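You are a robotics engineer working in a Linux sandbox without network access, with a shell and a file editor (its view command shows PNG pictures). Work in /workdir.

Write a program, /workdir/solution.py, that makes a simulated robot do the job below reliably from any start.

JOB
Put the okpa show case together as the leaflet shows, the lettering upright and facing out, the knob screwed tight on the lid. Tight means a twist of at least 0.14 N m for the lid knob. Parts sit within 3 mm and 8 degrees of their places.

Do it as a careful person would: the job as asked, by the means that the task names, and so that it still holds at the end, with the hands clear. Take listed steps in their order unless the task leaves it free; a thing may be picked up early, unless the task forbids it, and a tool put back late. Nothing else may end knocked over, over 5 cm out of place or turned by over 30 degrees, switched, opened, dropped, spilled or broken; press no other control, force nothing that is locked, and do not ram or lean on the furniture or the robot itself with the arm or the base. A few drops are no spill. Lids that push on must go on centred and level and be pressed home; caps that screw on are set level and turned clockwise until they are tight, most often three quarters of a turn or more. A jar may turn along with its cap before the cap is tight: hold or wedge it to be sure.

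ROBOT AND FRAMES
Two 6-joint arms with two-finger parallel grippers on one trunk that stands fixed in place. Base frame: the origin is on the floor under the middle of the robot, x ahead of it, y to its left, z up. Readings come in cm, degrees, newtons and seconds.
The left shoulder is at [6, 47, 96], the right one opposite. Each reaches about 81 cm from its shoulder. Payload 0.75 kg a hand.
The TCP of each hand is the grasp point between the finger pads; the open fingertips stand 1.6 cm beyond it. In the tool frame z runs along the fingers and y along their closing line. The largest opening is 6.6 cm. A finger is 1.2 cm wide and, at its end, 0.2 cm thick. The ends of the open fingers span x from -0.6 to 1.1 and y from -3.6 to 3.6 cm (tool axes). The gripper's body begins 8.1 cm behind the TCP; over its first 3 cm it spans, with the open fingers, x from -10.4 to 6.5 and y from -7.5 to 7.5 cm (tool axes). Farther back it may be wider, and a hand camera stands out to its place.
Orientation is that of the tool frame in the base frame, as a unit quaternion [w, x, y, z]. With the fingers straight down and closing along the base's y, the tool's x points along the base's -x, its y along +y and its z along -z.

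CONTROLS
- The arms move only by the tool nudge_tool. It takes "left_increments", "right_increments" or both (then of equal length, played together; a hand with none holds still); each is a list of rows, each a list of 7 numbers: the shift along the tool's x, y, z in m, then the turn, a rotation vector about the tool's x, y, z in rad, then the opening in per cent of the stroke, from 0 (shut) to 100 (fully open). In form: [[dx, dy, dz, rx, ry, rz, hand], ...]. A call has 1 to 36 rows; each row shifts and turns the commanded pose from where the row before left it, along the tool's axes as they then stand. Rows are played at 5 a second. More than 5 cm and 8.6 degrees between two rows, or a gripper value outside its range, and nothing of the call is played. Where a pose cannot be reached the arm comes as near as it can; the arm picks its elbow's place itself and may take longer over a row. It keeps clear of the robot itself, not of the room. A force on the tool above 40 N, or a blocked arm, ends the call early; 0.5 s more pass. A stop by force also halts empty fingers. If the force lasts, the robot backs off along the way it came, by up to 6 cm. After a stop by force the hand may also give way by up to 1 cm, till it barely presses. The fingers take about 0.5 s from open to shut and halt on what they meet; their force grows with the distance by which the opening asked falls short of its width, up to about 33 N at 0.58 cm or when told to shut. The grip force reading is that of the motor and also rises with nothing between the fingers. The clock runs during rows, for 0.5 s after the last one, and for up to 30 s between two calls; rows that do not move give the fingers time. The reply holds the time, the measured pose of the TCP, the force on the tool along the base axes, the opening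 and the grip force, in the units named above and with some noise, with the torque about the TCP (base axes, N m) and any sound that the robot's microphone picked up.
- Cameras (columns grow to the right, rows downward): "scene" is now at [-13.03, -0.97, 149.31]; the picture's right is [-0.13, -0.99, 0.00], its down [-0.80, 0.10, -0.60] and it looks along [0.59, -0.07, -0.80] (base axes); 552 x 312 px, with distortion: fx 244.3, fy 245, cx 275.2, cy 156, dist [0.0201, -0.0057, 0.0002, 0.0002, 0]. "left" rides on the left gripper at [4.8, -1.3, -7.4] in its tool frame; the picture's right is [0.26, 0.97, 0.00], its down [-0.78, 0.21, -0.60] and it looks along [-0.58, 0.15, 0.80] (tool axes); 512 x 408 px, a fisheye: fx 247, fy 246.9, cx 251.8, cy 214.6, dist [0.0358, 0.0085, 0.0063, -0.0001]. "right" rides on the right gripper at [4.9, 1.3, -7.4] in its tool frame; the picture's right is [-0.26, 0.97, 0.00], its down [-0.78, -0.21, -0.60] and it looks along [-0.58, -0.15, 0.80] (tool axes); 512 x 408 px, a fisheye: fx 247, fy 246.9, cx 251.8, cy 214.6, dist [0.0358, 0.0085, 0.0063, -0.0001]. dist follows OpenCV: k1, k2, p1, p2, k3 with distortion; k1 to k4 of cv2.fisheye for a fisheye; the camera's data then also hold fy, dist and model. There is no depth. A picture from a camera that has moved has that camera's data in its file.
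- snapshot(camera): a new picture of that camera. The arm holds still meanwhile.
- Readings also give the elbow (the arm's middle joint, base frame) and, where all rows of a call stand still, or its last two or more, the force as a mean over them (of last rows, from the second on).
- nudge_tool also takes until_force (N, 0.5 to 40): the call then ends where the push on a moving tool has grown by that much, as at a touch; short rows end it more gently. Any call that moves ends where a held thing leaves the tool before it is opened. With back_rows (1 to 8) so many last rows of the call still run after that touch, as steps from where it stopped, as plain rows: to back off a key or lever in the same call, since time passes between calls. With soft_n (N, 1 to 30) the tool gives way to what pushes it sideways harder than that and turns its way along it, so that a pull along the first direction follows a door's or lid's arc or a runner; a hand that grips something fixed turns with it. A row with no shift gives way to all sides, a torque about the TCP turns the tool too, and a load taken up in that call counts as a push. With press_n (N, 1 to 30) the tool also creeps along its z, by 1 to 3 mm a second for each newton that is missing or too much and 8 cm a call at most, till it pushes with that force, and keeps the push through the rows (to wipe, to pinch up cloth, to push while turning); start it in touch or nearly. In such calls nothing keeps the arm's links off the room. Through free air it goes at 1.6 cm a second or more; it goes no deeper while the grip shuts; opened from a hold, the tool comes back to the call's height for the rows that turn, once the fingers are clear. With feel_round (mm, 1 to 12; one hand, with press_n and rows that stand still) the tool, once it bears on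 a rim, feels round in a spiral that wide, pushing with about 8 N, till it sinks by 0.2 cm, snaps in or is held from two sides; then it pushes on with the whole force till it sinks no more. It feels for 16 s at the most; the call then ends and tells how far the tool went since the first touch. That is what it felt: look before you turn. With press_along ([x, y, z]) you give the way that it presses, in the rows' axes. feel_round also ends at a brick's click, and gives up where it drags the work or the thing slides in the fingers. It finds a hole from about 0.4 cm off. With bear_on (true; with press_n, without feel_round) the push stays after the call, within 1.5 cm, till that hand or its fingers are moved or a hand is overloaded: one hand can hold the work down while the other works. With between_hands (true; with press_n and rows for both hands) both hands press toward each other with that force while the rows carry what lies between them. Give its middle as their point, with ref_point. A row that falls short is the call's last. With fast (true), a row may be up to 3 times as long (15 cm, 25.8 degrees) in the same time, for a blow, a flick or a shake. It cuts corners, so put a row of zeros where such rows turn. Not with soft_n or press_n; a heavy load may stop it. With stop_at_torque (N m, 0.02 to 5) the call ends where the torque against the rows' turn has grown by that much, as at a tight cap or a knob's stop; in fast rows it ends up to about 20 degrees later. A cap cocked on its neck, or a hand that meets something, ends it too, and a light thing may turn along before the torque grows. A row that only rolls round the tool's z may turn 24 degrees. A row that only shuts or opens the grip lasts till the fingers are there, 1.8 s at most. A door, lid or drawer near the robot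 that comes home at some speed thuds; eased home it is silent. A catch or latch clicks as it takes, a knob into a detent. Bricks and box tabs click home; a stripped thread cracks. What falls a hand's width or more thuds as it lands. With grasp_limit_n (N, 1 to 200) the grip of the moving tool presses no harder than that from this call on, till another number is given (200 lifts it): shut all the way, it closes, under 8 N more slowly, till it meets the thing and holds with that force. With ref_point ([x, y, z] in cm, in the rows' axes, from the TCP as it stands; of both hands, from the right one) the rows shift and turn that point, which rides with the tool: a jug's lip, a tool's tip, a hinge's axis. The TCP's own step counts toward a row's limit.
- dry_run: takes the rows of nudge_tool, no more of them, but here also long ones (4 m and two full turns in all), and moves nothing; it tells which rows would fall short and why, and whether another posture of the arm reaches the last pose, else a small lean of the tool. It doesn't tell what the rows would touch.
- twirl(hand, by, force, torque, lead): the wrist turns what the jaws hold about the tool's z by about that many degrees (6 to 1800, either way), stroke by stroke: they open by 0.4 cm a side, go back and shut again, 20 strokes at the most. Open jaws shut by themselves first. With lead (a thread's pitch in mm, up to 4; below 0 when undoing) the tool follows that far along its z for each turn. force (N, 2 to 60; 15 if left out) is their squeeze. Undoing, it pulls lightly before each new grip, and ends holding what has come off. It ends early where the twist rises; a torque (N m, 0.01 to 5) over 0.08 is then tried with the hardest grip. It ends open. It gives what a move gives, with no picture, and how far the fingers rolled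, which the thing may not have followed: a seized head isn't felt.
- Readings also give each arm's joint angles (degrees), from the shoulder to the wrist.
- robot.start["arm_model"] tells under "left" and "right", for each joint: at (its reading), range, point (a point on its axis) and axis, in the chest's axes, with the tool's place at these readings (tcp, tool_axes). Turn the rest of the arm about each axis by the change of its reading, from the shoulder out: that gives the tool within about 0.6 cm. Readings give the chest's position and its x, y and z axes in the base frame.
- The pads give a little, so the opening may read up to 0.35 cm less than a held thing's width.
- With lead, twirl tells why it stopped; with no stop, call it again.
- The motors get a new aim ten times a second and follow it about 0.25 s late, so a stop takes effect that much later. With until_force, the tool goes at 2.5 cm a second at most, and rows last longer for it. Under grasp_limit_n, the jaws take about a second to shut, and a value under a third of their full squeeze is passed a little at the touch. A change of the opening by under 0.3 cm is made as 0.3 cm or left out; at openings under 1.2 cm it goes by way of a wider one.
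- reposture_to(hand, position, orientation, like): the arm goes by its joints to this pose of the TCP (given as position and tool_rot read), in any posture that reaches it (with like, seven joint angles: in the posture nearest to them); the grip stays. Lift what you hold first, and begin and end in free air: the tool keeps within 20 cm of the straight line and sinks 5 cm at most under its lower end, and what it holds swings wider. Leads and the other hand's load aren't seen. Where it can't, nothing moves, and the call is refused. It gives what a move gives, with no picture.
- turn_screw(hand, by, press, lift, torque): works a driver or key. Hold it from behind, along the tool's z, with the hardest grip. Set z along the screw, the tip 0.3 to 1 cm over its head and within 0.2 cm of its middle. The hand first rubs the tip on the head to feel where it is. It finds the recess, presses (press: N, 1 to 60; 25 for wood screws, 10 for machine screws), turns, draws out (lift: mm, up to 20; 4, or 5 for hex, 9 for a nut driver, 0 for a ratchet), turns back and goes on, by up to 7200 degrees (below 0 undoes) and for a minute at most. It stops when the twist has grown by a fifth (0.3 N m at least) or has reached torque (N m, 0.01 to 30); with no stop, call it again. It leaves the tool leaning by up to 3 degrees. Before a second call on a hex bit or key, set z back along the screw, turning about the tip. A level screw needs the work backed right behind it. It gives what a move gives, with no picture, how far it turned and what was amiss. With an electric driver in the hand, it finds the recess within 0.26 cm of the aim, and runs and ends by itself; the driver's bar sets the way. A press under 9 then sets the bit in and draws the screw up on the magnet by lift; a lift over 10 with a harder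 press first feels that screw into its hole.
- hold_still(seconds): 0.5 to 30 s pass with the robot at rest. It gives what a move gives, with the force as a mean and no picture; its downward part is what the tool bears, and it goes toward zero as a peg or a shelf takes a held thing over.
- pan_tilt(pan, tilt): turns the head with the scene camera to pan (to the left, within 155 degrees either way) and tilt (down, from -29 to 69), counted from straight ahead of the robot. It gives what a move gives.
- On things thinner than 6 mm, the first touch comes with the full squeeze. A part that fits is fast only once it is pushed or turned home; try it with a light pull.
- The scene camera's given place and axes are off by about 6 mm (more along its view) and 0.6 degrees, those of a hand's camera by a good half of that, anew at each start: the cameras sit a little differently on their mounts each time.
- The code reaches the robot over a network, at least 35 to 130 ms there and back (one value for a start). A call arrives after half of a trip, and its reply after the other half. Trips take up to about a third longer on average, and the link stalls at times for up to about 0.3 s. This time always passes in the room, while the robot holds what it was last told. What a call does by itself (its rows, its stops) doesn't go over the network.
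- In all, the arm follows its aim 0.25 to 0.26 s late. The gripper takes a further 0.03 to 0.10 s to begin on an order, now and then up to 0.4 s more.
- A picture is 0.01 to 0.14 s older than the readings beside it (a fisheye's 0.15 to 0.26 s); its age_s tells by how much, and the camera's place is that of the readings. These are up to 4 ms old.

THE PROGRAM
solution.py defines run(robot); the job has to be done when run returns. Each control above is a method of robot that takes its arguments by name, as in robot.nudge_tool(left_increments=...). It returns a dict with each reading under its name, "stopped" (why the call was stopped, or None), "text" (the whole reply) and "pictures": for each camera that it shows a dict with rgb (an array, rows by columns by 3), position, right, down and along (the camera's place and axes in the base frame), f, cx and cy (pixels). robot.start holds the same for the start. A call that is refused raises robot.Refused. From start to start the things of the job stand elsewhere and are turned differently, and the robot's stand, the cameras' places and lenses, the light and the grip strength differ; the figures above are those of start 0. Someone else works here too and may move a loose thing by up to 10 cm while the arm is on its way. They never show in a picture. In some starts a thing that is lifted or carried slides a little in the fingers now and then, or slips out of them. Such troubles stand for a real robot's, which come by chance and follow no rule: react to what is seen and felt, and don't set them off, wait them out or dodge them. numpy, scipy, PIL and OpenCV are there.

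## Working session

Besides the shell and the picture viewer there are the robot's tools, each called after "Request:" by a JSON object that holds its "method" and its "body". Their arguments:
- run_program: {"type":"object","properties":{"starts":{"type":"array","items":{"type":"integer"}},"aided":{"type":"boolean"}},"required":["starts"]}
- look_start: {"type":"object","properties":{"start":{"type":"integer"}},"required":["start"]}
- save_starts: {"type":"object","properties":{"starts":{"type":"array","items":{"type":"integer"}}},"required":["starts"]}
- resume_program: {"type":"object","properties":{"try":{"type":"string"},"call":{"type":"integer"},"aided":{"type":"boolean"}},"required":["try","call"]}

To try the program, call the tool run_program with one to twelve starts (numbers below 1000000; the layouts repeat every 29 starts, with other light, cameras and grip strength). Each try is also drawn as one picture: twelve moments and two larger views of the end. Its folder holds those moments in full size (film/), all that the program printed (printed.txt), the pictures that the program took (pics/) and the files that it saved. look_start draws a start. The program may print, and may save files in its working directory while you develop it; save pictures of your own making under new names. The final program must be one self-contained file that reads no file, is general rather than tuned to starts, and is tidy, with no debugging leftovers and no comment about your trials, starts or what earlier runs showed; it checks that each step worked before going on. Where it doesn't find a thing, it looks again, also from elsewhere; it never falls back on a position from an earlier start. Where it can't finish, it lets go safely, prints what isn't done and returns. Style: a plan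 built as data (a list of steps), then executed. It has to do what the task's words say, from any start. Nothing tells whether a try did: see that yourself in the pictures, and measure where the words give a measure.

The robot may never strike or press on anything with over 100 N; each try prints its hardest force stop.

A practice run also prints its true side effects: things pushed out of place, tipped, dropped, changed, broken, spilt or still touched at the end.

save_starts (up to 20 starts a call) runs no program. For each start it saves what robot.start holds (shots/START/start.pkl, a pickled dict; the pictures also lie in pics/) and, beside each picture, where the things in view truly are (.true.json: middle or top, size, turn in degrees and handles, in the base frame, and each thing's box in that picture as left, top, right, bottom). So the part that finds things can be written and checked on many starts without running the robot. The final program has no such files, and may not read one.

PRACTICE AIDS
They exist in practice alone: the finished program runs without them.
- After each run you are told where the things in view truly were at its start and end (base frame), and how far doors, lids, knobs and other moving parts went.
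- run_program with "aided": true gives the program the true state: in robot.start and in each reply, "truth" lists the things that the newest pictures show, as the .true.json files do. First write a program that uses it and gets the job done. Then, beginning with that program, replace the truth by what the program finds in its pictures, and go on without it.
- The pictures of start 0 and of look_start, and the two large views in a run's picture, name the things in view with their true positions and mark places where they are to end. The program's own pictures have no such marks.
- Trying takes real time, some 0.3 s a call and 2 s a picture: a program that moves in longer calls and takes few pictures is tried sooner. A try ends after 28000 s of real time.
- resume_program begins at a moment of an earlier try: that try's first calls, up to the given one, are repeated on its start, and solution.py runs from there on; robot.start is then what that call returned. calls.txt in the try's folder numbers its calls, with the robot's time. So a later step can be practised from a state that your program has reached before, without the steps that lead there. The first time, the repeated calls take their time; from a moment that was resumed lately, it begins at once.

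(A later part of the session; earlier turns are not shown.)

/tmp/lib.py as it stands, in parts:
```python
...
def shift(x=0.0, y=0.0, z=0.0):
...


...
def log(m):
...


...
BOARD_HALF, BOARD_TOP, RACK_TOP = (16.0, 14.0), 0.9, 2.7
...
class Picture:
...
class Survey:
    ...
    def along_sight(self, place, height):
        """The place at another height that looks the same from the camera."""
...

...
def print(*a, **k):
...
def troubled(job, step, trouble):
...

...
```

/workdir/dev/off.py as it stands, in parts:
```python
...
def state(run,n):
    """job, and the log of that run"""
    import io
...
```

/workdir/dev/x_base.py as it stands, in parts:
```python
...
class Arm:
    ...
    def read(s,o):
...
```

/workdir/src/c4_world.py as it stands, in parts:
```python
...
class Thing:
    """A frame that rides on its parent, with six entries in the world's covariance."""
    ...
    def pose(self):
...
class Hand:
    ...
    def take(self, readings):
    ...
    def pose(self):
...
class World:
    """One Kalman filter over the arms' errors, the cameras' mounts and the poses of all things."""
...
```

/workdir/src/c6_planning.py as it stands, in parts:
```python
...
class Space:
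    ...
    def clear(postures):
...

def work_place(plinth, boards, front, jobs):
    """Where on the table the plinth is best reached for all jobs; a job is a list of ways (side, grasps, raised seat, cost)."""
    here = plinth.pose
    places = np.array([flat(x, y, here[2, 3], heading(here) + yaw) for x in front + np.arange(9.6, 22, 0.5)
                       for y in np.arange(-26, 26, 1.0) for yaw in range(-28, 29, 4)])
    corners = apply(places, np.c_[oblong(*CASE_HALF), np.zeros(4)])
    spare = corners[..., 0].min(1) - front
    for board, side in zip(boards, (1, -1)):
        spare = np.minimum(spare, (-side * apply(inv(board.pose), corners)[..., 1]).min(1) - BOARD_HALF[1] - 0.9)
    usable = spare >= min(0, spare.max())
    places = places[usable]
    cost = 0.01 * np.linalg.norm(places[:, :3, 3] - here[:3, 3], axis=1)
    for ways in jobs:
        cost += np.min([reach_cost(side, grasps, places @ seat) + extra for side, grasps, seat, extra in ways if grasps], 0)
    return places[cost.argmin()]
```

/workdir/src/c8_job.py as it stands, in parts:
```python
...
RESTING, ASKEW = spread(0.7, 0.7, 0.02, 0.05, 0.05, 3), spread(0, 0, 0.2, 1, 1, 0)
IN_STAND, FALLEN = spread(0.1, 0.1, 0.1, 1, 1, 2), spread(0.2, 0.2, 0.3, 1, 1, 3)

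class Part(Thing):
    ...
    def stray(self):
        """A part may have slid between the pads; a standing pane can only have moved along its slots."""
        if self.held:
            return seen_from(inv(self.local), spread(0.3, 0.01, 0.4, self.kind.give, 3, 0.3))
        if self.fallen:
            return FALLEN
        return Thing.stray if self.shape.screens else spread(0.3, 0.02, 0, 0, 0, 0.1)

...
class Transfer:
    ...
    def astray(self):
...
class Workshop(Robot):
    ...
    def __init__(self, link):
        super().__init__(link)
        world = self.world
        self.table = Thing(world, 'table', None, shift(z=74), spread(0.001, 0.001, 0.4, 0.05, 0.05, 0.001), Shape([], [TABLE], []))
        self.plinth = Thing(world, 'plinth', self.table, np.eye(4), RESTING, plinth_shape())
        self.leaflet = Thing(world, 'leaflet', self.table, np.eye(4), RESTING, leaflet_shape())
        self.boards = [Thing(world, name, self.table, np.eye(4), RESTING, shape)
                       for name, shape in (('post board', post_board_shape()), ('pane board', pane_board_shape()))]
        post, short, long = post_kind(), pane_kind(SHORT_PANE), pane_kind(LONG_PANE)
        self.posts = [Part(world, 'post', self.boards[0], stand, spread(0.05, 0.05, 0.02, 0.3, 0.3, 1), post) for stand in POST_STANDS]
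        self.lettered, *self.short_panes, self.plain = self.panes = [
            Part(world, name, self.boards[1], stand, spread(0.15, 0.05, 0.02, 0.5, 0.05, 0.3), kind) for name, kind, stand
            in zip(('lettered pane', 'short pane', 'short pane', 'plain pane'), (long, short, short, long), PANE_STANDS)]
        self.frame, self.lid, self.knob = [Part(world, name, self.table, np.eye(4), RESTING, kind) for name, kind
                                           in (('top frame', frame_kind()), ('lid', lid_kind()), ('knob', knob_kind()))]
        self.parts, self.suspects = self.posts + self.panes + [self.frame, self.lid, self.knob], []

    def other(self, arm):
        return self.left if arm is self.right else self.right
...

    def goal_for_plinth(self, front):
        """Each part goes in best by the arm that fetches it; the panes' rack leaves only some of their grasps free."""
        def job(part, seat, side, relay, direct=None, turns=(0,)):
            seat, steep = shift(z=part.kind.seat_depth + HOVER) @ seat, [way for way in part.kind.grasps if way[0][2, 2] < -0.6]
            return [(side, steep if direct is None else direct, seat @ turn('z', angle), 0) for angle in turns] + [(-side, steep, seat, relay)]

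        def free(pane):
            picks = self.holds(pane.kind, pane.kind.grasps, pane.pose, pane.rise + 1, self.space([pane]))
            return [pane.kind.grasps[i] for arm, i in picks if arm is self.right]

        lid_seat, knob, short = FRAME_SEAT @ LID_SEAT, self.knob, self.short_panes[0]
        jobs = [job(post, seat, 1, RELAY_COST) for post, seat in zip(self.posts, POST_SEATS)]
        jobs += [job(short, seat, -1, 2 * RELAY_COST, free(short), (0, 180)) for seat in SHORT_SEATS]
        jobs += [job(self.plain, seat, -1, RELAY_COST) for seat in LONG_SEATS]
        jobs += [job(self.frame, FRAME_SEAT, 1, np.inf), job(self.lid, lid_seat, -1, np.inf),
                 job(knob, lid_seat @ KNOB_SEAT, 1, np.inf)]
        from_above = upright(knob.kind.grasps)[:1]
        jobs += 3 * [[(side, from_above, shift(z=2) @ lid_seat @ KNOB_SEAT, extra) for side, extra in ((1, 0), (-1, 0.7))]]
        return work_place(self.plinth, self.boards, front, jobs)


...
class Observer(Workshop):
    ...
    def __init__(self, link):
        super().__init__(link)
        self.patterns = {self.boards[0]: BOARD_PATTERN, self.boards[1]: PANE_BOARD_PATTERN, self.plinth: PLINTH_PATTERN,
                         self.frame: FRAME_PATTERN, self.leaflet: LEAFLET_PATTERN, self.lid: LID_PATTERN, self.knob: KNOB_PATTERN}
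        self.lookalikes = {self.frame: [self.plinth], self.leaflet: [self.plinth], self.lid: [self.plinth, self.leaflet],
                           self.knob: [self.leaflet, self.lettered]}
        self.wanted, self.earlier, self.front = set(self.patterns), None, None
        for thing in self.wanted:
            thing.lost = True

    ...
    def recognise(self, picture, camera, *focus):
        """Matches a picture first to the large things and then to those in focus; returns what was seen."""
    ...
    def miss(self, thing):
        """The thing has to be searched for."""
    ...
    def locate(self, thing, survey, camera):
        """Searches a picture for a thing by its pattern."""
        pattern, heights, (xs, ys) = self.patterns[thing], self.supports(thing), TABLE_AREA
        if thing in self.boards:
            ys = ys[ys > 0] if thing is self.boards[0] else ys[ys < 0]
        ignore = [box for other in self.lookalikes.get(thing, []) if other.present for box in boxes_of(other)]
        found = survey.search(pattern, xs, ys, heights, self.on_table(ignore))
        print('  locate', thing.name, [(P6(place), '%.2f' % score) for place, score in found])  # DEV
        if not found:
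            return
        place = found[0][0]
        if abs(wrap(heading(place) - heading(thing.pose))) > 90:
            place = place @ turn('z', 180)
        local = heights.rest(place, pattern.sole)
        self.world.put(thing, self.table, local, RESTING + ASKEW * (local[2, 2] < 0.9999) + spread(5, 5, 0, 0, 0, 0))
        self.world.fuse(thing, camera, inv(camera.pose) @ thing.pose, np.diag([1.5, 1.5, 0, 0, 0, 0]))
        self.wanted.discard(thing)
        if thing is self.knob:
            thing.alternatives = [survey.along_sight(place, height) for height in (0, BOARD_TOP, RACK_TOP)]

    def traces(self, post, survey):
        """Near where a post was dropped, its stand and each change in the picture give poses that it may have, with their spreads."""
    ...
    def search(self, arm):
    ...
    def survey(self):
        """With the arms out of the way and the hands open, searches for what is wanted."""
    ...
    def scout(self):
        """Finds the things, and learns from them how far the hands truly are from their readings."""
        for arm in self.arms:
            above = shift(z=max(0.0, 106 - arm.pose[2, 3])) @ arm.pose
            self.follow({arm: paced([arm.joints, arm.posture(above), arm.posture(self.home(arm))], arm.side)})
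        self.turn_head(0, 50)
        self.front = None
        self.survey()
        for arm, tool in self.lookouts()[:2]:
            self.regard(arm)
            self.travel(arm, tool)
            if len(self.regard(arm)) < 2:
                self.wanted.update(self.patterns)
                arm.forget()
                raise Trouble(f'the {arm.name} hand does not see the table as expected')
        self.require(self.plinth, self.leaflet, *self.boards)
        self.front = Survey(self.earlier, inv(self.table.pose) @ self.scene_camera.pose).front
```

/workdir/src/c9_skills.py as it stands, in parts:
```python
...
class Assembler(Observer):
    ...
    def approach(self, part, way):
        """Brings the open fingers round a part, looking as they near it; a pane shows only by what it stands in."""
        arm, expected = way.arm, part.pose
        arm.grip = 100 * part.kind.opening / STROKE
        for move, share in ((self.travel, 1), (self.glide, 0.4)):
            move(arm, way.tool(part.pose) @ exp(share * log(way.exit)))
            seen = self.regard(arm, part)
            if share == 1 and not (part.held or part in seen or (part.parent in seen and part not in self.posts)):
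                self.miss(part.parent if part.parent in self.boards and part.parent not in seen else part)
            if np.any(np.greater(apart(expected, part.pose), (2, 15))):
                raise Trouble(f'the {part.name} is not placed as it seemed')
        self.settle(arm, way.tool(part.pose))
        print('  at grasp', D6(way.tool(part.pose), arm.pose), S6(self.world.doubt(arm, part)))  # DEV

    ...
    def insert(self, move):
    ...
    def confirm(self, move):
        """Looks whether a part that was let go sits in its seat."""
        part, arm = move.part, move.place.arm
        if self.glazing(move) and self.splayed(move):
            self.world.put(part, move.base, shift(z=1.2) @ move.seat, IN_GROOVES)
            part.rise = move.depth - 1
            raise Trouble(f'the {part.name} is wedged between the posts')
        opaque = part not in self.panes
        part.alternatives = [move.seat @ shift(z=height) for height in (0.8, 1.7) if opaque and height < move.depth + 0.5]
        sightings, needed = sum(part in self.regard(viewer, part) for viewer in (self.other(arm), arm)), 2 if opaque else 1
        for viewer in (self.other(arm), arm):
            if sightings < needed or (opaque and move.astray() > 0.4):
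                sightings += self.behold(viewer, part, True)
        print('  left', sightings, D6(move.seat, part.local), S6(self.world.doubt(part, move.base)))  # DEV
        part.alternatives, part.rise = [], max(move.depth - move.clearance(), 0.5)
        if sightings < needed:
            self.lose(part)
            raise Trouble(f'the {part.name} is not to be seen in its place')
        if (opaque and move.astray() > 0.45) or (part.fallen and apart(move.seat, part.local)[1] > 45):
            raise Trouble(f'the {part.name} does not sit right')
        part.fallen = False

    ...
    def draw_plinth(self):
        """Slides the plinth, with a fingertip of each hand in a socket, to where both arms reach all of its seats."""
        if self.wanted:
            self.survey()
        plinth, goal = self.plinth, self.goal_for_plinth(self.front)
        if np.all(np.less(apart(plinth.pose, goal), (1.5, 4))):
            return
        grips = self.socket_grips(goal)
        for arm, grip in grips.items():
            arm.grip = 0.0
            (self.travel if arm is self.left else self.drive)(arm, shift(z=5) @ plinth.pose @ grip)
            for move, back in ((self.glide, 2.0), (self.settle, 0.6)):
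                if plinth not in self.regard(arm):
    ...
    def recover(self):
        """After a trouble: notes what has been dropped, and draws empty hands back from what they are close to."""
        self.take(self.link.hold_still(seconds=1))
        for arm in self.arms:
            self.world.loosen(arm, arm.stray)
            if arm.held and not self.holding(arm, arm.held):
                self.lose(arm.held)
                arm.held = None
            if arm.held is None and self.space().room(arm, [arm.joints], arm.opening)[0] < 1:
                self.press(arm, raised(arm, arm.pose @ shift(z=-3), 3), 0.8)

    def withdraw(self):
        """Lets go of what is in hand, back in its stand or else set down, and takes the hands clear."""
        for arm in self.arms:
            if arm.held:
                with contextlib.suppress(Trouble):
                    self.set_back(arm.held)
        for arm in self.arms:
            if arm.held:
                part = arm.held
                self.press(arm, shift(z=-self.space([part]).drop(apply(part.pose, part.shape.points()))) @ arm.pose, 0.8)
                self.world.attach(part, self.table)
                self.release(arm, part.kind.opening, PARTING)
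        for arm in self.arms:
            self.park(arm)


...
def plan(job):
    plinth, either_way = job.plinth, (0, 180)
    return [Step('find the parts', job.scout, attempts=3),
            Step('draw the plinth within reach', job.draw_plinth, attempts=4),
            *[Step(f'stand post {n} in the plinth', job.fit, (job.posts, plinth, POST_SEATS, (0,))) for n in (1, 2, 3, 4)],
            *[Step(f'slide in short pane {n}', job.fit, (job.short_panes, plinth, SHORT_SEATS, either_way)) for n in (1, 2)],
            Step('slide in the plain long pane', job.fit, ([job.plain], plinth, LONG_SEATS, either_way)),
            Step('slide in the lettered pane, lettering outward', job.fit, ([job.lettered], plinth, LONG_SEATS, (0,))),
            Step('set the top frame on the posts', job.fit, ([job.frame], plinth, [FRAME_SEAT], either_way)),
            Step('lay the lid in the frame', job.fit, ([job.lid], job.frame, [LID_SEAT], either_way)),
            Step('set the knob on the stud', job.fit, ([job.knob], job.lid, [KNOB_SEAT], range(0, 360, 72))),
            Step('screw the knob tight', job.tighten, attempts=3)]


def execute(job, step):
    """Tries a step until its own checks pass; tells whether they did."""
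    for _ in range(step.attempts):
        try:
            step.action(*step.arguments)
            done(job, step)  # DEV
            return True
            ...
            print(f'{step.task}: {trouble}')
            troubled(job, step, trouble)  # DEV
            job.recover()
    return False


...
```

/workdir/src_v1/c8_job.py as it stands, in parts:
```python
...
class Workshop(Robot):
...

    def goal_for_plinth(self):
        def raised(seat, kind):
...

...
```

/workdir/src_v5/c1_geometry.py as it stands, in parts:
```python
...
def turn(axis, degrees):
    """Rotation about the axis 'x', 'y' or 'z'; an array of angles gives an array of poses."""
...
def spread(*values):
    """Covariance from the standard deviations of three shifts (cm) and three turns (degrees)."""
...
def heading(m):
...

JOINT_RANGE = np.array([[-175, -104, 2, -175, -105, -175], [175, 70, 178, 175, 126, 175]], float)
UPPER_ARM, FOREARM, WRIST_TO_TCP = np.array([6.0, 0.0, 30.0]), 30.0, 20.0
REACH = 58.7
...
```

```bash
cd /workdir && python3 - <<'E'
def sub(f,a,b,n=1):
    s=open(f).read();assert s.count(a)>=1,(f,a);open(f,'w').write(s.replace(a,b))
sub('src/c1_geometry.py','''JOINT_RANGE = np.array([[-175, -104, 2, -175, -105, -175], [175, 70, 178, 175, 126, 175]], float)
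''','')
sub('src/c9_skills.py','''            if share == 1 and not (part.held or part in seen or (part.parent in seen and part not in self.posts)):
                self.miss(part.parent if part.parent in self.boards and part.parent not in seen else part)
''','''            if not (part.held or part in seen or (part in self.panes and (share < 1 or part.parent in seen))):
                self.miss(part.parent if share == 1 and part.parent in self.boards and part.parent not in seen else part)
''')
sub('src/c6_planning.py','''def work_place(plinth, boards, front, jobs):''','''def work_place(plinth, boards, front, facing, jobs):''')
sub('src/c6_planning.py','''heading(here) + yaw) for x in front''','''facing + yaw) for x in front''')
sub('src/c6_planning.py','''for yaw in range(-28, 29, 4)])''','''for yaw in range(-24, 25, 4)])''')
sub('src/c8_job.py','''    def goal_for_plinth(self, front):''','''    def goal_for_plinth(self):''')
sub('src/c8_job.py','''work_place(self.plinth, self.boards, front, jobs)''','''work_place(self.plinth, self.boards, self.front, self.facing, jobs)''')
sub('src/c8_job.py','''        self.parts, self.suspects = self.posts + self.panes + [self.frame, self.lid, self.knob], []
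''','''        self.parts, self.suspects = self.posts + self.panes + [self.frame, self.lid, self.knob], []
        self.front = self.facing = None
''')
sub('src/c8_job.py','''self.wanted, self.earlier, self.front = set(self.patterns), None, None''','''self.wanted, self.earlier = set(self.patterns), None''')
sub('src/c8_job.py','''self.scene_camera.pose).front
''','''self.scene_camera.pose).front
        self.facing = heading(self.plinth.pose)
''')
sub('src/c9_skills.py','self.goal_for_plinth(self.front)','self.goal_for_plinth()')
sub('src/c9_skills.py','job.draw_plinth, attempts=4','job.draw_plinth')
sub('src/c9_skills.py','job.tighten, attempts=3','job.tighten, attempts=5')
sub('src/c8_job.py','''            thing.alternatives = [survey.along_sight(place, height) for height in (0, BOARD_TOP, RACK_TOP)]
''','''            thing.alternatives = [survey.along_sight(place, height) for height in (0, BOARD_TOP, RACK_TOP)]
            thing.alternatives += [survey.along_sight(place, 0.6) @ turn('z', way) @ turn('y', 22) for way in range(0, 360, 60)]
''')
sub('src/c8_job.py','''        return Thing.stray if self.shape.screens else''','''        if self.alternatives and not self.tried:
            return PROPPED
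        return Thing.stray if self.shape.screens else''')
sub('src/c8_job.py','''IN_STAND, FALLEN = spread(0.1, 0.1, 0.1, 1, 1, 2), spread(0.2, 0.2, 0.3, 1, 1, 3)''','''IN_STAND, FALLEN, PROPPED = spread(0.1, 0.1, 0.1, 1, 1, 2), spread(0.2, 0.2, 0.3, 1, 1, 3), spread(0.3, 0.3, 0.15, 4, 4, 1)''')
E
cat dev/snap.py | head -40; grep -n "^knob" -B6 runs/025_start3[0-4]/dev.txt | grep -v "DONE\|truth\|left\|down\|dip" | cut -c1-170
```

```text
"""snap.py RUNDIR n... : exact replay with the run's own solution.py; saves state{n}.pkl (with job.move) and /tmp/m_RUN.pkl"""
import sys,glob,pickle,os,types
os.chdir('/workdir');run=sys.argv[1];want=set(map(int,sys.argv[2:]))
code=open(f'runs/{run}/solution.py').read()
m=types.ModuleType('lib');sys.modules['lib']=m;exec(compile(code,'lib','exec'),m.__dict__)
LOG=pickle.load(open(f'runs/{run}/log.pkl','rb'))['log']
class End(BaseException): pass
class Ref(Exception): pass
cp=m.checkpoint
class L:
    Refused=Ref;start=LOG[0][2];n=0
    def __getattr__(s,name):
        def f(**k):
            if L.n in want:
                fr=sys._getframe();job=mv=None
                while fr:
                    job=fr.f_locals.get('job',job);mv=mv or fr.f_locals.get('move') if isinstance(fr.f_locals.get('move'),m.Transfer) else mv;fr=fr.f_back
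                job.move=mv;d=os.getcwd();os.chdir(f'/workdir/runs/{run}');pickle.dump=pd;cp(job);pickle.dump=lambda *a:None;os.chdir(d)
            L.n+=1
            if L.n>=len(LOG) or LOG[L.n][0]!=name or (want and L.n>max(want)): raise End()
            return LOG[L.n][2]
        return f
REC=[];old=m.World.measure;om=m.match;cur={}
def measure(self,picture,camera,thing,local,slack=0.0):
    cur.update(name=thing.name,held=isinstance(thing.parent,m.Arm),own=thing.parent is camera.parent,wide=not isinstance(slack,float),same=local is thing.local,parent=thing.parent.name,pose=thing.pose,why=[f.name for f in m.traceback.extract_stack()][-8:-3]);return old(self,picture,camera,thing,local,slack)
def match(picture,shape,guess,cov,solids):
    r=om(picture,shape,guess,cov,solids)
    if r is not None and cur['same']:
        n=L.n
        while LOG[n][0]!='snapshot': n-=1
        REC.append(dict(cur,n=n,cam=LOG[n][1]['camera'],edges=len(shape.edges),guess=guess,cov=cov,solids=solids,camera=r.camera,share=r.share,good=r.good,count=r.found.sum()))
    return r
m.World.measure=measure;m.match=match;m.checkpoint=lambda j:None
os.makedirs('/tmp/rp_'+run,exist_ok=True);os.chdir('/tmp/rp_'+run);pd=pickle.dump;pickle.dump=lambda *a:None
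try: m.run(L())
except End: pass
if not want: pd(REC,open(f'/tmp/m_{run}.pkl','wb'))
print(run,L.n,len(LOG),len(REC))
runs/025_start30/dev.txt-268-  in hand moved [-0.02  0.   -0.05 -0.09 -0.06  0.02] [0.1  0.02 0.14 0.62 0.33 0.36] 2.52
runs/025_start30/dev.txt:274:knob          cost 0.9 seat [0. 0.] | l tilt 20 at [-0.  -0.2  2.2] c0.4 c0.2 d0
--
runs/025_start31/dev.txt-258-   wide 411 s plinth same 0.93 [ 0.33  0.26 -0.   -0.    0.    0.9 ]
runs/025_start31/dev.txt-259-   see 413 l lid 0.60 18 False
runs/025_start31/dev.txt:260:knob          cost 0.3 seat [0. 0.] | l tilt 0 at [-0.  0.  2.] c0.3 c0.0 d0
--
runs/025_start32/dev.txt-250-  in hand moved [-0.07  0.    0.03 -0.13 -0.44 -0.21] [0.1  0.02 0.12 0.47 0.5  0.39] 2.5
runs/025_start32/dev.txt:256:knob          cost 1.0 seat [0. 0.] | l tilt 30 at [-0.3 -0.1  2.2] c0.4 c0.0 d0
--
runs/025_start33/dev.txt-248-  in hand moved [ 0.02  0.   -0.06  0.67 -0.1  -0.29] [0.1  0.02 0.12 0.42 0.54 0.4 ] 2.48
runs/025_start33/dev.txt:254:knob          cost 0.4 seat [0. 0.] | l tilt 0 at [ 0. -0.  2.] c0.3 c0.1 d0
--
runs/025_start34/dev.txt-266-  in hand moved [ 0.02  0.   -0.01 -0.26  0.   -0.04] [0.1  0.02 0.1  0.27 0.39 0.39] 2.48
runs/025_start34/dev.txt:272:knob          cost 0.5 seat [0. 0.] | l tilt 10 at [-0.1 -0.   2.1] c0.4 c0.0 d0
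```

```bash
cd /workdir && cat > dev/n4.py <<'E'
import sys;sys.path.insert(0,'/workdir/dev')
from off import *
import re
lib.print=lambda *a,**k:None
World.seen=World.jumped=lambda *a:None
for run in sys.argv[1:]:
    txt=open(f'runs/{run}/dev.txt').read();m=re.search(r'DONE (\d+) lay the lid',txt)
    if not m: continue
    n=int(m.group(1));j,log=state(run,n);k=j.knob
    for p in j.parts: p.floor=0
    T=[t for t in log[0][2]['truth'] if 'knob' in t['name']]
    a=k.alternatives
    if a: k.alternatives=a+[pose(a[0][:3,:3],a[0][:3,3]+(a[1][:3,3]-a[0][:3,3])*0.6/0.9)@turn('z',w)@turn('y',22) for w in range(0,360,60)]
    out=[];c=0
    for i in range(n+1,n+30):
        nm,kw,o=log[i]
        if nm!='snapshot':
            j.take(o)
            if o['left_gripper_force']>10: break
        elif kw['camera']!='scene':
            arm=j.left if kw['camera']=='left' else j.right
            s=k in j.recognise(Picture(o['pictures'][kw['camera']]),arm.camera,k);c+=1
            if c==2:k.alternatives=[]
            T=[t for t in o['truth'] if 'knob' in t['name']] or T
            rel=k.local[:3,3]+1.2*k.local[:3,2]
            out.append('%s z%.2f t%.0f'%('ok' if s else 'NO',rel[2],np.degrees(np.arccos(min(1,k.local[2,2])))))
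    print(run,'true z%.1f t%d'%(T[0]['centre'][2]-74,T[0]['tilt']),out)
E
export OMP_NUM_THREADS=1; python3 dev/n4.py $(ls runs | grep -E "^025") 2>&1 | tail -14
```

```text
025_start29 true z2.1 t0 ['ok z2.10 t0', 'ok z2.10 t0', 'ok z2.10 t0', 'ok z2.10 t0']
025_start30 true z2.1 t0 ['ok z2.10 t0', 'ok z2.12 t0', 'ok z2.13 t0', 'ok z2.13 t0']
025_start31 true z2.1 t0 ['ok z2.10 t0', 'ok z2.10 t0', 'ok z2.10 t0', 'ok z2.10 t0']
025_start32 true z2.1 t0 ['ok z2.10 t0', 'ok z2.11 t0', 'ok z2.11 t0', 'ok z2.11 t0']
025_start33 true z2.1 t0 ['ok z2.10 t0', 'ok z2.11 t0', 'ok z2.12 t0', 'ok z2.12 t0']
025_start34 true z2.1 t0 ['ok z2.10 t0', 'ok z2.11 t0', 'ok z2.11 t0', 'ok z2.11 t0']
025_start37 true z1.8 t24 ['ok z2.19 t23', 'ok z1.89 t24', 'ok z1.77 t24', 'ok z1.78 t24', 'ok z1.78 t24', 'ok z1.76 t24', 'ok z1.77 t24']
025_start38 true z2.1 t0 ['ok z2.10 t0', 'ok z2.11 t0', 'ok z2.11 t0', 'ok z2.11 t0']
025_start39 true z2.1 t0 ['ok z2.10 t0', 'ok z2.10 t0', 'NO z2.10 t0', 'NO z2.10 t0', 'NO z2.10 t0', 'NO z2.10 t0', 'NO z2.10 t0']
```

```bash
cd /workdir && grep -n "^lid  " -A9 runs/025_start30/dev.txt | cut -c1-220 | head -34; echo; sed -n '/DONE.*draw/,/DONE.*post 1/p' runs/025_start37/dev.txt | grep -v "line\|felt" | cut -c1-170 | head -30;  echo; sed -n '/DONE.*post 2/,/DONE.*post 3/p' runs/025_start38/dev.txt | grep -v "line\|felt" | cut -c1-170 | head -30
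```

```text
243:lid           cost 0.0 seat [0. 0.] | r tilt 0 at [0.2 0.  3.1] c0.0 c0.0 d0
244-   wide 414 r post board same 0.67 [-0.73  0.66  0.68  0.51 -0.35  0.74]
245-  at grasp [-0.04 -0.07 -0.11  0.02  0.14  0.15] [0.07 0.07 0.07 0.16 0.1  0.35]
246-  !! 420 nudge_tool stopped in row 10 (right hand): the held thing left the tool; the commanded pose is now the measured one ['stopped in row 10 (right hand): the held thing left the tool; the commanded pose is now t
247-lay the lid in the frame: the arm stopped on its way: stopped in row 10 (right hand): the held thing left the tool; the commanded pose is now the measured one
248-TROUBLE 420 ['fit', 'carry_out', 'take_up', 'fetch', 'glide', 'follow']
249-   wide 423 s post board same 0.84 [ 0.08 -1.29 -0.   -0.   -0.   -0.76]
250-   wide 427 r plinth same 0.89 [-0.1  -0.08  0.02 -0.07 -0.17 -0.4 ]
251:lid           cost 0.0 seat [0. 0.] | r tilt 0 at [0.2 0.1 3.1] c0.0 c0.0 d0
252-   see 429 r post board 0.34 21 False
253-  at grasp [-0.01  0.07 -0.01  0.14 -0.01 -0.03] [0.02 0.07 0.07 0.18 0.07 0.24]
254-  in hand moved [-0.01 -0.01  0.04  0.28 -0.   -0.02] [0.02 0.01 0.05 0.14 0.09 0.32] 2.52
255-  !! 436 nudge_tool stopped in row 7 (right hand): the held thing left the tool; the commanded pose is now the measured one ['heard: thud', 'stopped in row 7 (right hand): the held thing left the tool; the commanded 
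256-lay the lid in the frame: the arm stopped on its way: stopped in row 7 (right hand): the held thing left the tool; the commanded pose is now the measured one
257-TROUBLE 436 ['fit', 'carry_out', 'bring', 'travel', 'drive', 'follow']
258-   wide 439 s plinth same 0.69 [ 0.05  0.13 -0.    0.    0.    0.68]
259:lid           cost 0.0 seat [0. 0.] | r tilt 0 at [0.2 0.1 3.1] c0.0 c0.0 d0
260-  at grasp [ 0.03 -0.   -0.02 -0.23 -0.02 -0.1 ] [0.02 0.06 0.07 0.17 0.07 0.22]
261-  in hand moved [-0.01 -0.02  0.02 -0.47 -0.06 -0.17] [0.02 0.01 0.05 0.15 0.08 0.27] 2.52
262-  in hand moved [-0.05  0.    0.07  0.16  0.65  0.45] [0.02 0.01 0.05 0.1  0.17 0.25] 2.52
263-  in hand moved [0.   0.   0.01 0.09 0.02 0.15] [0.02 0.01 0.05 0.08 0.16 0.23] 2.52
264-   line [-0.05 -0.    1.33 -0.11  0.07 -0.13]
265-   line [-0.05  0.05  1.26 -0.03  0.02  0.2 ]
266-  felt [-0.    0.15  0.    0.35  0.01  0.14] -0.66 [-0.7 -1.4  7.1]
267-   wide 464 l pane board same 0.77 [ 0.28 -0.18 -0.12  0.05 -0.   -0.11]
268-  in hand moved [-0.02  0.   -0.05 -0.09 -0.06  0.02] [0.1  0.02 0.14 0.62 0.33 0.36] 2.52

DONE 28 draw the plinth within reach cpu 11
post          cost 6.4 seat [11.5 -8. ] | l tilt 60^ at [ 0.9 -0.   8. ] c1.5 => r tilt 10 at [ 0.   0.  12.3] c0.0 via [37. -9. 80.]
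   wide 33 l pane board same 1.00 [-0.    0.2  -0.32  0.24  0.06 -0.05]
  at grasp [-0.    0.08 -0.05 -0.05  0.11  0.38] [0.16 0.2  0.2  0.4  0.24 0.4 ]
  in hand moved [ 0.   -0.    0.11  0.24 -0.16 -0.53] [0.11 0.03 0.19 0.17 0.14 0.24] 1.93
  in hand moved [ 0.06  0.   -0.04  0.02  0.1  -0.  ] [0.1  0.03 0.14 0.21 0.13 0.26] 1.93
  at grasp [-0.01 -0.08  0.12 -0.01  0.16 -0.3 ] [0.12 0.13 0.18 0.15 0.18 0.39]
   wide 55 r post same 0.85 [ 0.01 -0.04 -0.1   0.19  0.12  0.38]
  in hand moved [ 0.09  0.03  0.1   0.1  -0.24  0.16] [0.09 0.03 0.16 0.12 0.14 0.37] 1.93
  in hand moved [-0.    0.    0.    0.18 -0.08  0.39] [0.09 0.03 0.16 0.1  0.14 0.39] 1.93
  in hand moved [-0.01 -0.01  0.02 -0.01 -0.03  0.13] [0.08 0.03 0.16 0.1  0.13 0.36] 1.93
  in hand moved [-0.05 -0.   -0.01 -0.03 -0.29  0.  ] [0.14 0.03 0.2  0.5  1.25 0.5 ] 1.93
  dip [-0.06 -0.02  1.11 -0.04  0.14  0.1 ] 0.06 -0.89 [0.7 0.  1. ]
  in hand moved [ 0.01  0.    0.02  0.06 -0.08 -0.09] [0.17 0.04 0.22 0.64 1.59 0.59] 1.93
  dip [-0.09 -0.03  0.35  0.01  0.18  0.23] 0.09 -1.65 [ 0.1 -0.4  1. ]
  down -0.7 [ 0.18 -0.19  0.04 -0.22 -0.24  0.07] [ 0.9 -1.2 11.7]
   wide 75 l plinth same 0.99 [-0.04 -0.01 -0.01 -0.13  0.14 -0.13]
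   wide 75 l post same 0.96 [-0.25 -0.14  0.14 -0.02 -0.2   5.46]
   wide 76 r post JUMP 0.89 [-0.1   0.07  0.41  0.01  0.47 -7.24]
   wide 78 l post JUMP 0.94 [ 0.08  0.07 -0.65  0.83 -0.1   1.46]
   wide 80 r post JUMP 0.94 [-0.06  0.22 -0.61  0.46  0.28  0.44]
  left True [ 0.08 -0.14  0.65 -0.01  0.01  0.09] [0.26 0.23 0.11 0.25 0.35 0.83]
stand post 1 in the plinth: the post does not sit right
TROUBLE 80 ['fit', 'carry_out', 'confirm']
post          cost 0.0 seat [11.5 -8. ] | r tilt 0 at [ 0.   0.  10.5] c0.0 c0.0 d0
   wide 88 r lid same 0.72 [-0.24 -0.09 -0.2  -0.   -0.15  0.15]
   wide 88 r pane board same 1.00 [ 0.05  0.01  0.07 -0.35 -0.04  0.2 ]
  at grasp [-0.13 -0.04 -0.01 -0.1   0.05  0.26] [0.13 0.16 0.15 0.14 0.29 0.5 ]
  in hand moved [ 0.05  0.01 -0.08  0.06  0.03  0.  ] [0.07 0.02 0.12 0.08 0.1  0.3 ] 1.94
  in hand moved [ 0.01 -0.    0.01 -0.02  0.01 -0.01] [0.07 0.02 0.12 0.08 0.1  0.32] 1.94

DONE 137 stand post 2 in the plinth cpu 52
  truth [{'name': 'corner post', 'centre': [30.2, -3.7, 82.3], 'yaw': 19.0, 'tilt': 0, 'foot_top_z': [74.6, 90.1]}] [29.92 -4.08 74.43 -0.02 -0.   19.04]
post          cost 0.0 seat [11.5  8. ] | l tilt 0 at [ 0.   0.  10.5] c0.0 c0.0 d0
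   wide 142 l post same 0.84 [-0.02 -0.13  0.23  0.02  0.03  1.75]
   see 144 l post board 0.86 18 False
  at grasp [ 0.08  0.   -0.01  0.   -0.03 -0.27] [0.19 0.06 0.13 0.18 0.25 0.57]
  in hand moved [-0.04  0.   -0.01  0.46 -0.03  0.03] [0.07 0.02 0.11 0.08 0.1  0.35] 1.91
  in hand moved [-0.    0.   -0.   -0.03  0.02 -0.26] [0.06 0.02 0.11 0.08 0.09 0.37] 1.91
  in hand moved [ 0.01 -0.   -0.    0.02 -0.01 -0.06] [0.06 0.02 0.11 0.08 0.09 0.33] 1.91
  in hand moved [-0.02 -0.    0.    0.01 -0.04 -0.06] [0.11 0.02 0.25 0.74 0.4  0.5 ] 1.91
  dip [-0.03 -0.06  1.02 -0.02  0.12  0.  ] 0.06 -0.98 [ 0.  -0.1  1.2]
  in hand moved [ 0.01 -0.    0.   -0.01 -0.03 -0.04] [0.13 0.03 0.34 1.03 0.49 0.62] 1.91
  dip [ 0.02 -0.03  0.22  0.12  0.1  -0.07] 0.03 -1.77 [ 0.5 -0.2  1.2]
  down -0.7 [-0.14  0.07  0.05  0.24  0.33 -0.06] [-1.6  1.7 13. ]
   see 171 l pane board 0.86 19 False
   wide 171 l post JUMP 0.97 [ 0.09 -0.48  0.6  -0.74  0.68 -0.01]
   wide 175 l post same 0.92 [-0.11 -0.1  -0.17 -0.21 -0.24 -0.21]
  left True [-0.07  0.01  0.79 -0.01  0.4   1.11] [0.24 0.21 0.03 0.11 0.25 0.87]
stand post 3 in the plinth: the post does not sit right
TROUBLE 175 ['fit', 'carry_out', 'confirm']
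post          cost 0.0 seat [11.5  8. ] | l tilt 0 at [ 0.   0.  10.5] c0.0 c0.0 d0
   wide 181 l post same 0.94 [-0.26 -0.09 -0.49 -0.21 -0.22  2.23]
   wide 183 l post same 0.64 [ 0.07 -0.29 -0.41 -0.19 -0.38  1.26]
  at grasp [ 0.03 -0.13  0.07 -0.1  -0.25 -0.42] [0.27 0.18 0.11 0.19 0.28 0.85]
   wide 187 l top frame same 1.00 [ 0.09  0.15 -0.1   0.03  0.   -0.21]
  in hand moved [ 0.22  0.01 -0.29  0.45 -0.36 -1.16] [0.04 0.02 0.09 0.07 0.1  0.33] 1.91
  in hand moved [-0.01 -0.   -0.   -0.02 -0.02 -0.36] [0.04 0.02 0.09 0.07 0.09 0.39] 1.91
  in hand moved [-0.01 -0.   -0.01 -0.02 -0.04 -0.01] [0.04 0.02 0.09 0.07 0.09 0.33] 1.91
  in hand moved [-0.01  0.    0.14  0.07  0.55 -0.08] [0.15 0.02 0.14 0.26 1.93 0.47] 1.91
  dip [ 0.08 -0.08  1.25 -0.24 -0.82 -0.09] 0.08 -0.74 [0.5 0.  0.9]
```

```bash
cd /workdir && python3 - <<'E'
def sub(f,a,b,n=1):
    s=open(f).read();assert s.count(a)>=1,(f,a);open(f,'w').write(s.replace(a,b))
sub('src/c9_skills.py','''        opaque = part not in self.panes
        part.alternatives = [move.seat @ shift(z=height) for height in (0.8, 1.7) if opaque and height < move.depth + 0.5]
''','''        opaque, leeway = part not in self.panes, 0.45 * max(1.0, move.depth)
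        part.alternatives = [move.seat @ shift(z=np.clip(move.depth, 0.8, 1.8))] * opaque
''')
sub('src/c9_skills.py','(opaque and move.astray() > 0.4):','(opaque and move.astray() > 0.9 * leeway):')
sub('src/c9_skills.py','(opaque and move.astray() > 0.45) or','(opaque and move.astray() > leeway) or')
sub('src/c9_skills.py','''    for _ in range(step.attempts):
        try:
            step.action(*step.arguments)
''','''    for attempt in range(step.attempts):
        try:
            if attempt:
                job.recover()
            step.action(*step.arguments)
''')
sub('src/c9_skills.py','''            troubled(job, step, trouble)  # DEV
            job.recover()
''','''            troubled(job, step, trouble)  # DEV
''')
sub('src/c9_skills.py','''and takes the hands clear."""
        for arm in self.arms:
''','''and takes the hands clear."""
        self.recover()
        for arm in self.arms:
''')
sub('src/c9_skills.py','''        """After a trouble: notes what has been dropped, and draws empty hands back from what they are close to."""''','''        """Notes what has been dropped, and draws empty hands back from what they are close to."""''')
E
./build.sh
```

```text
(no output)
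```

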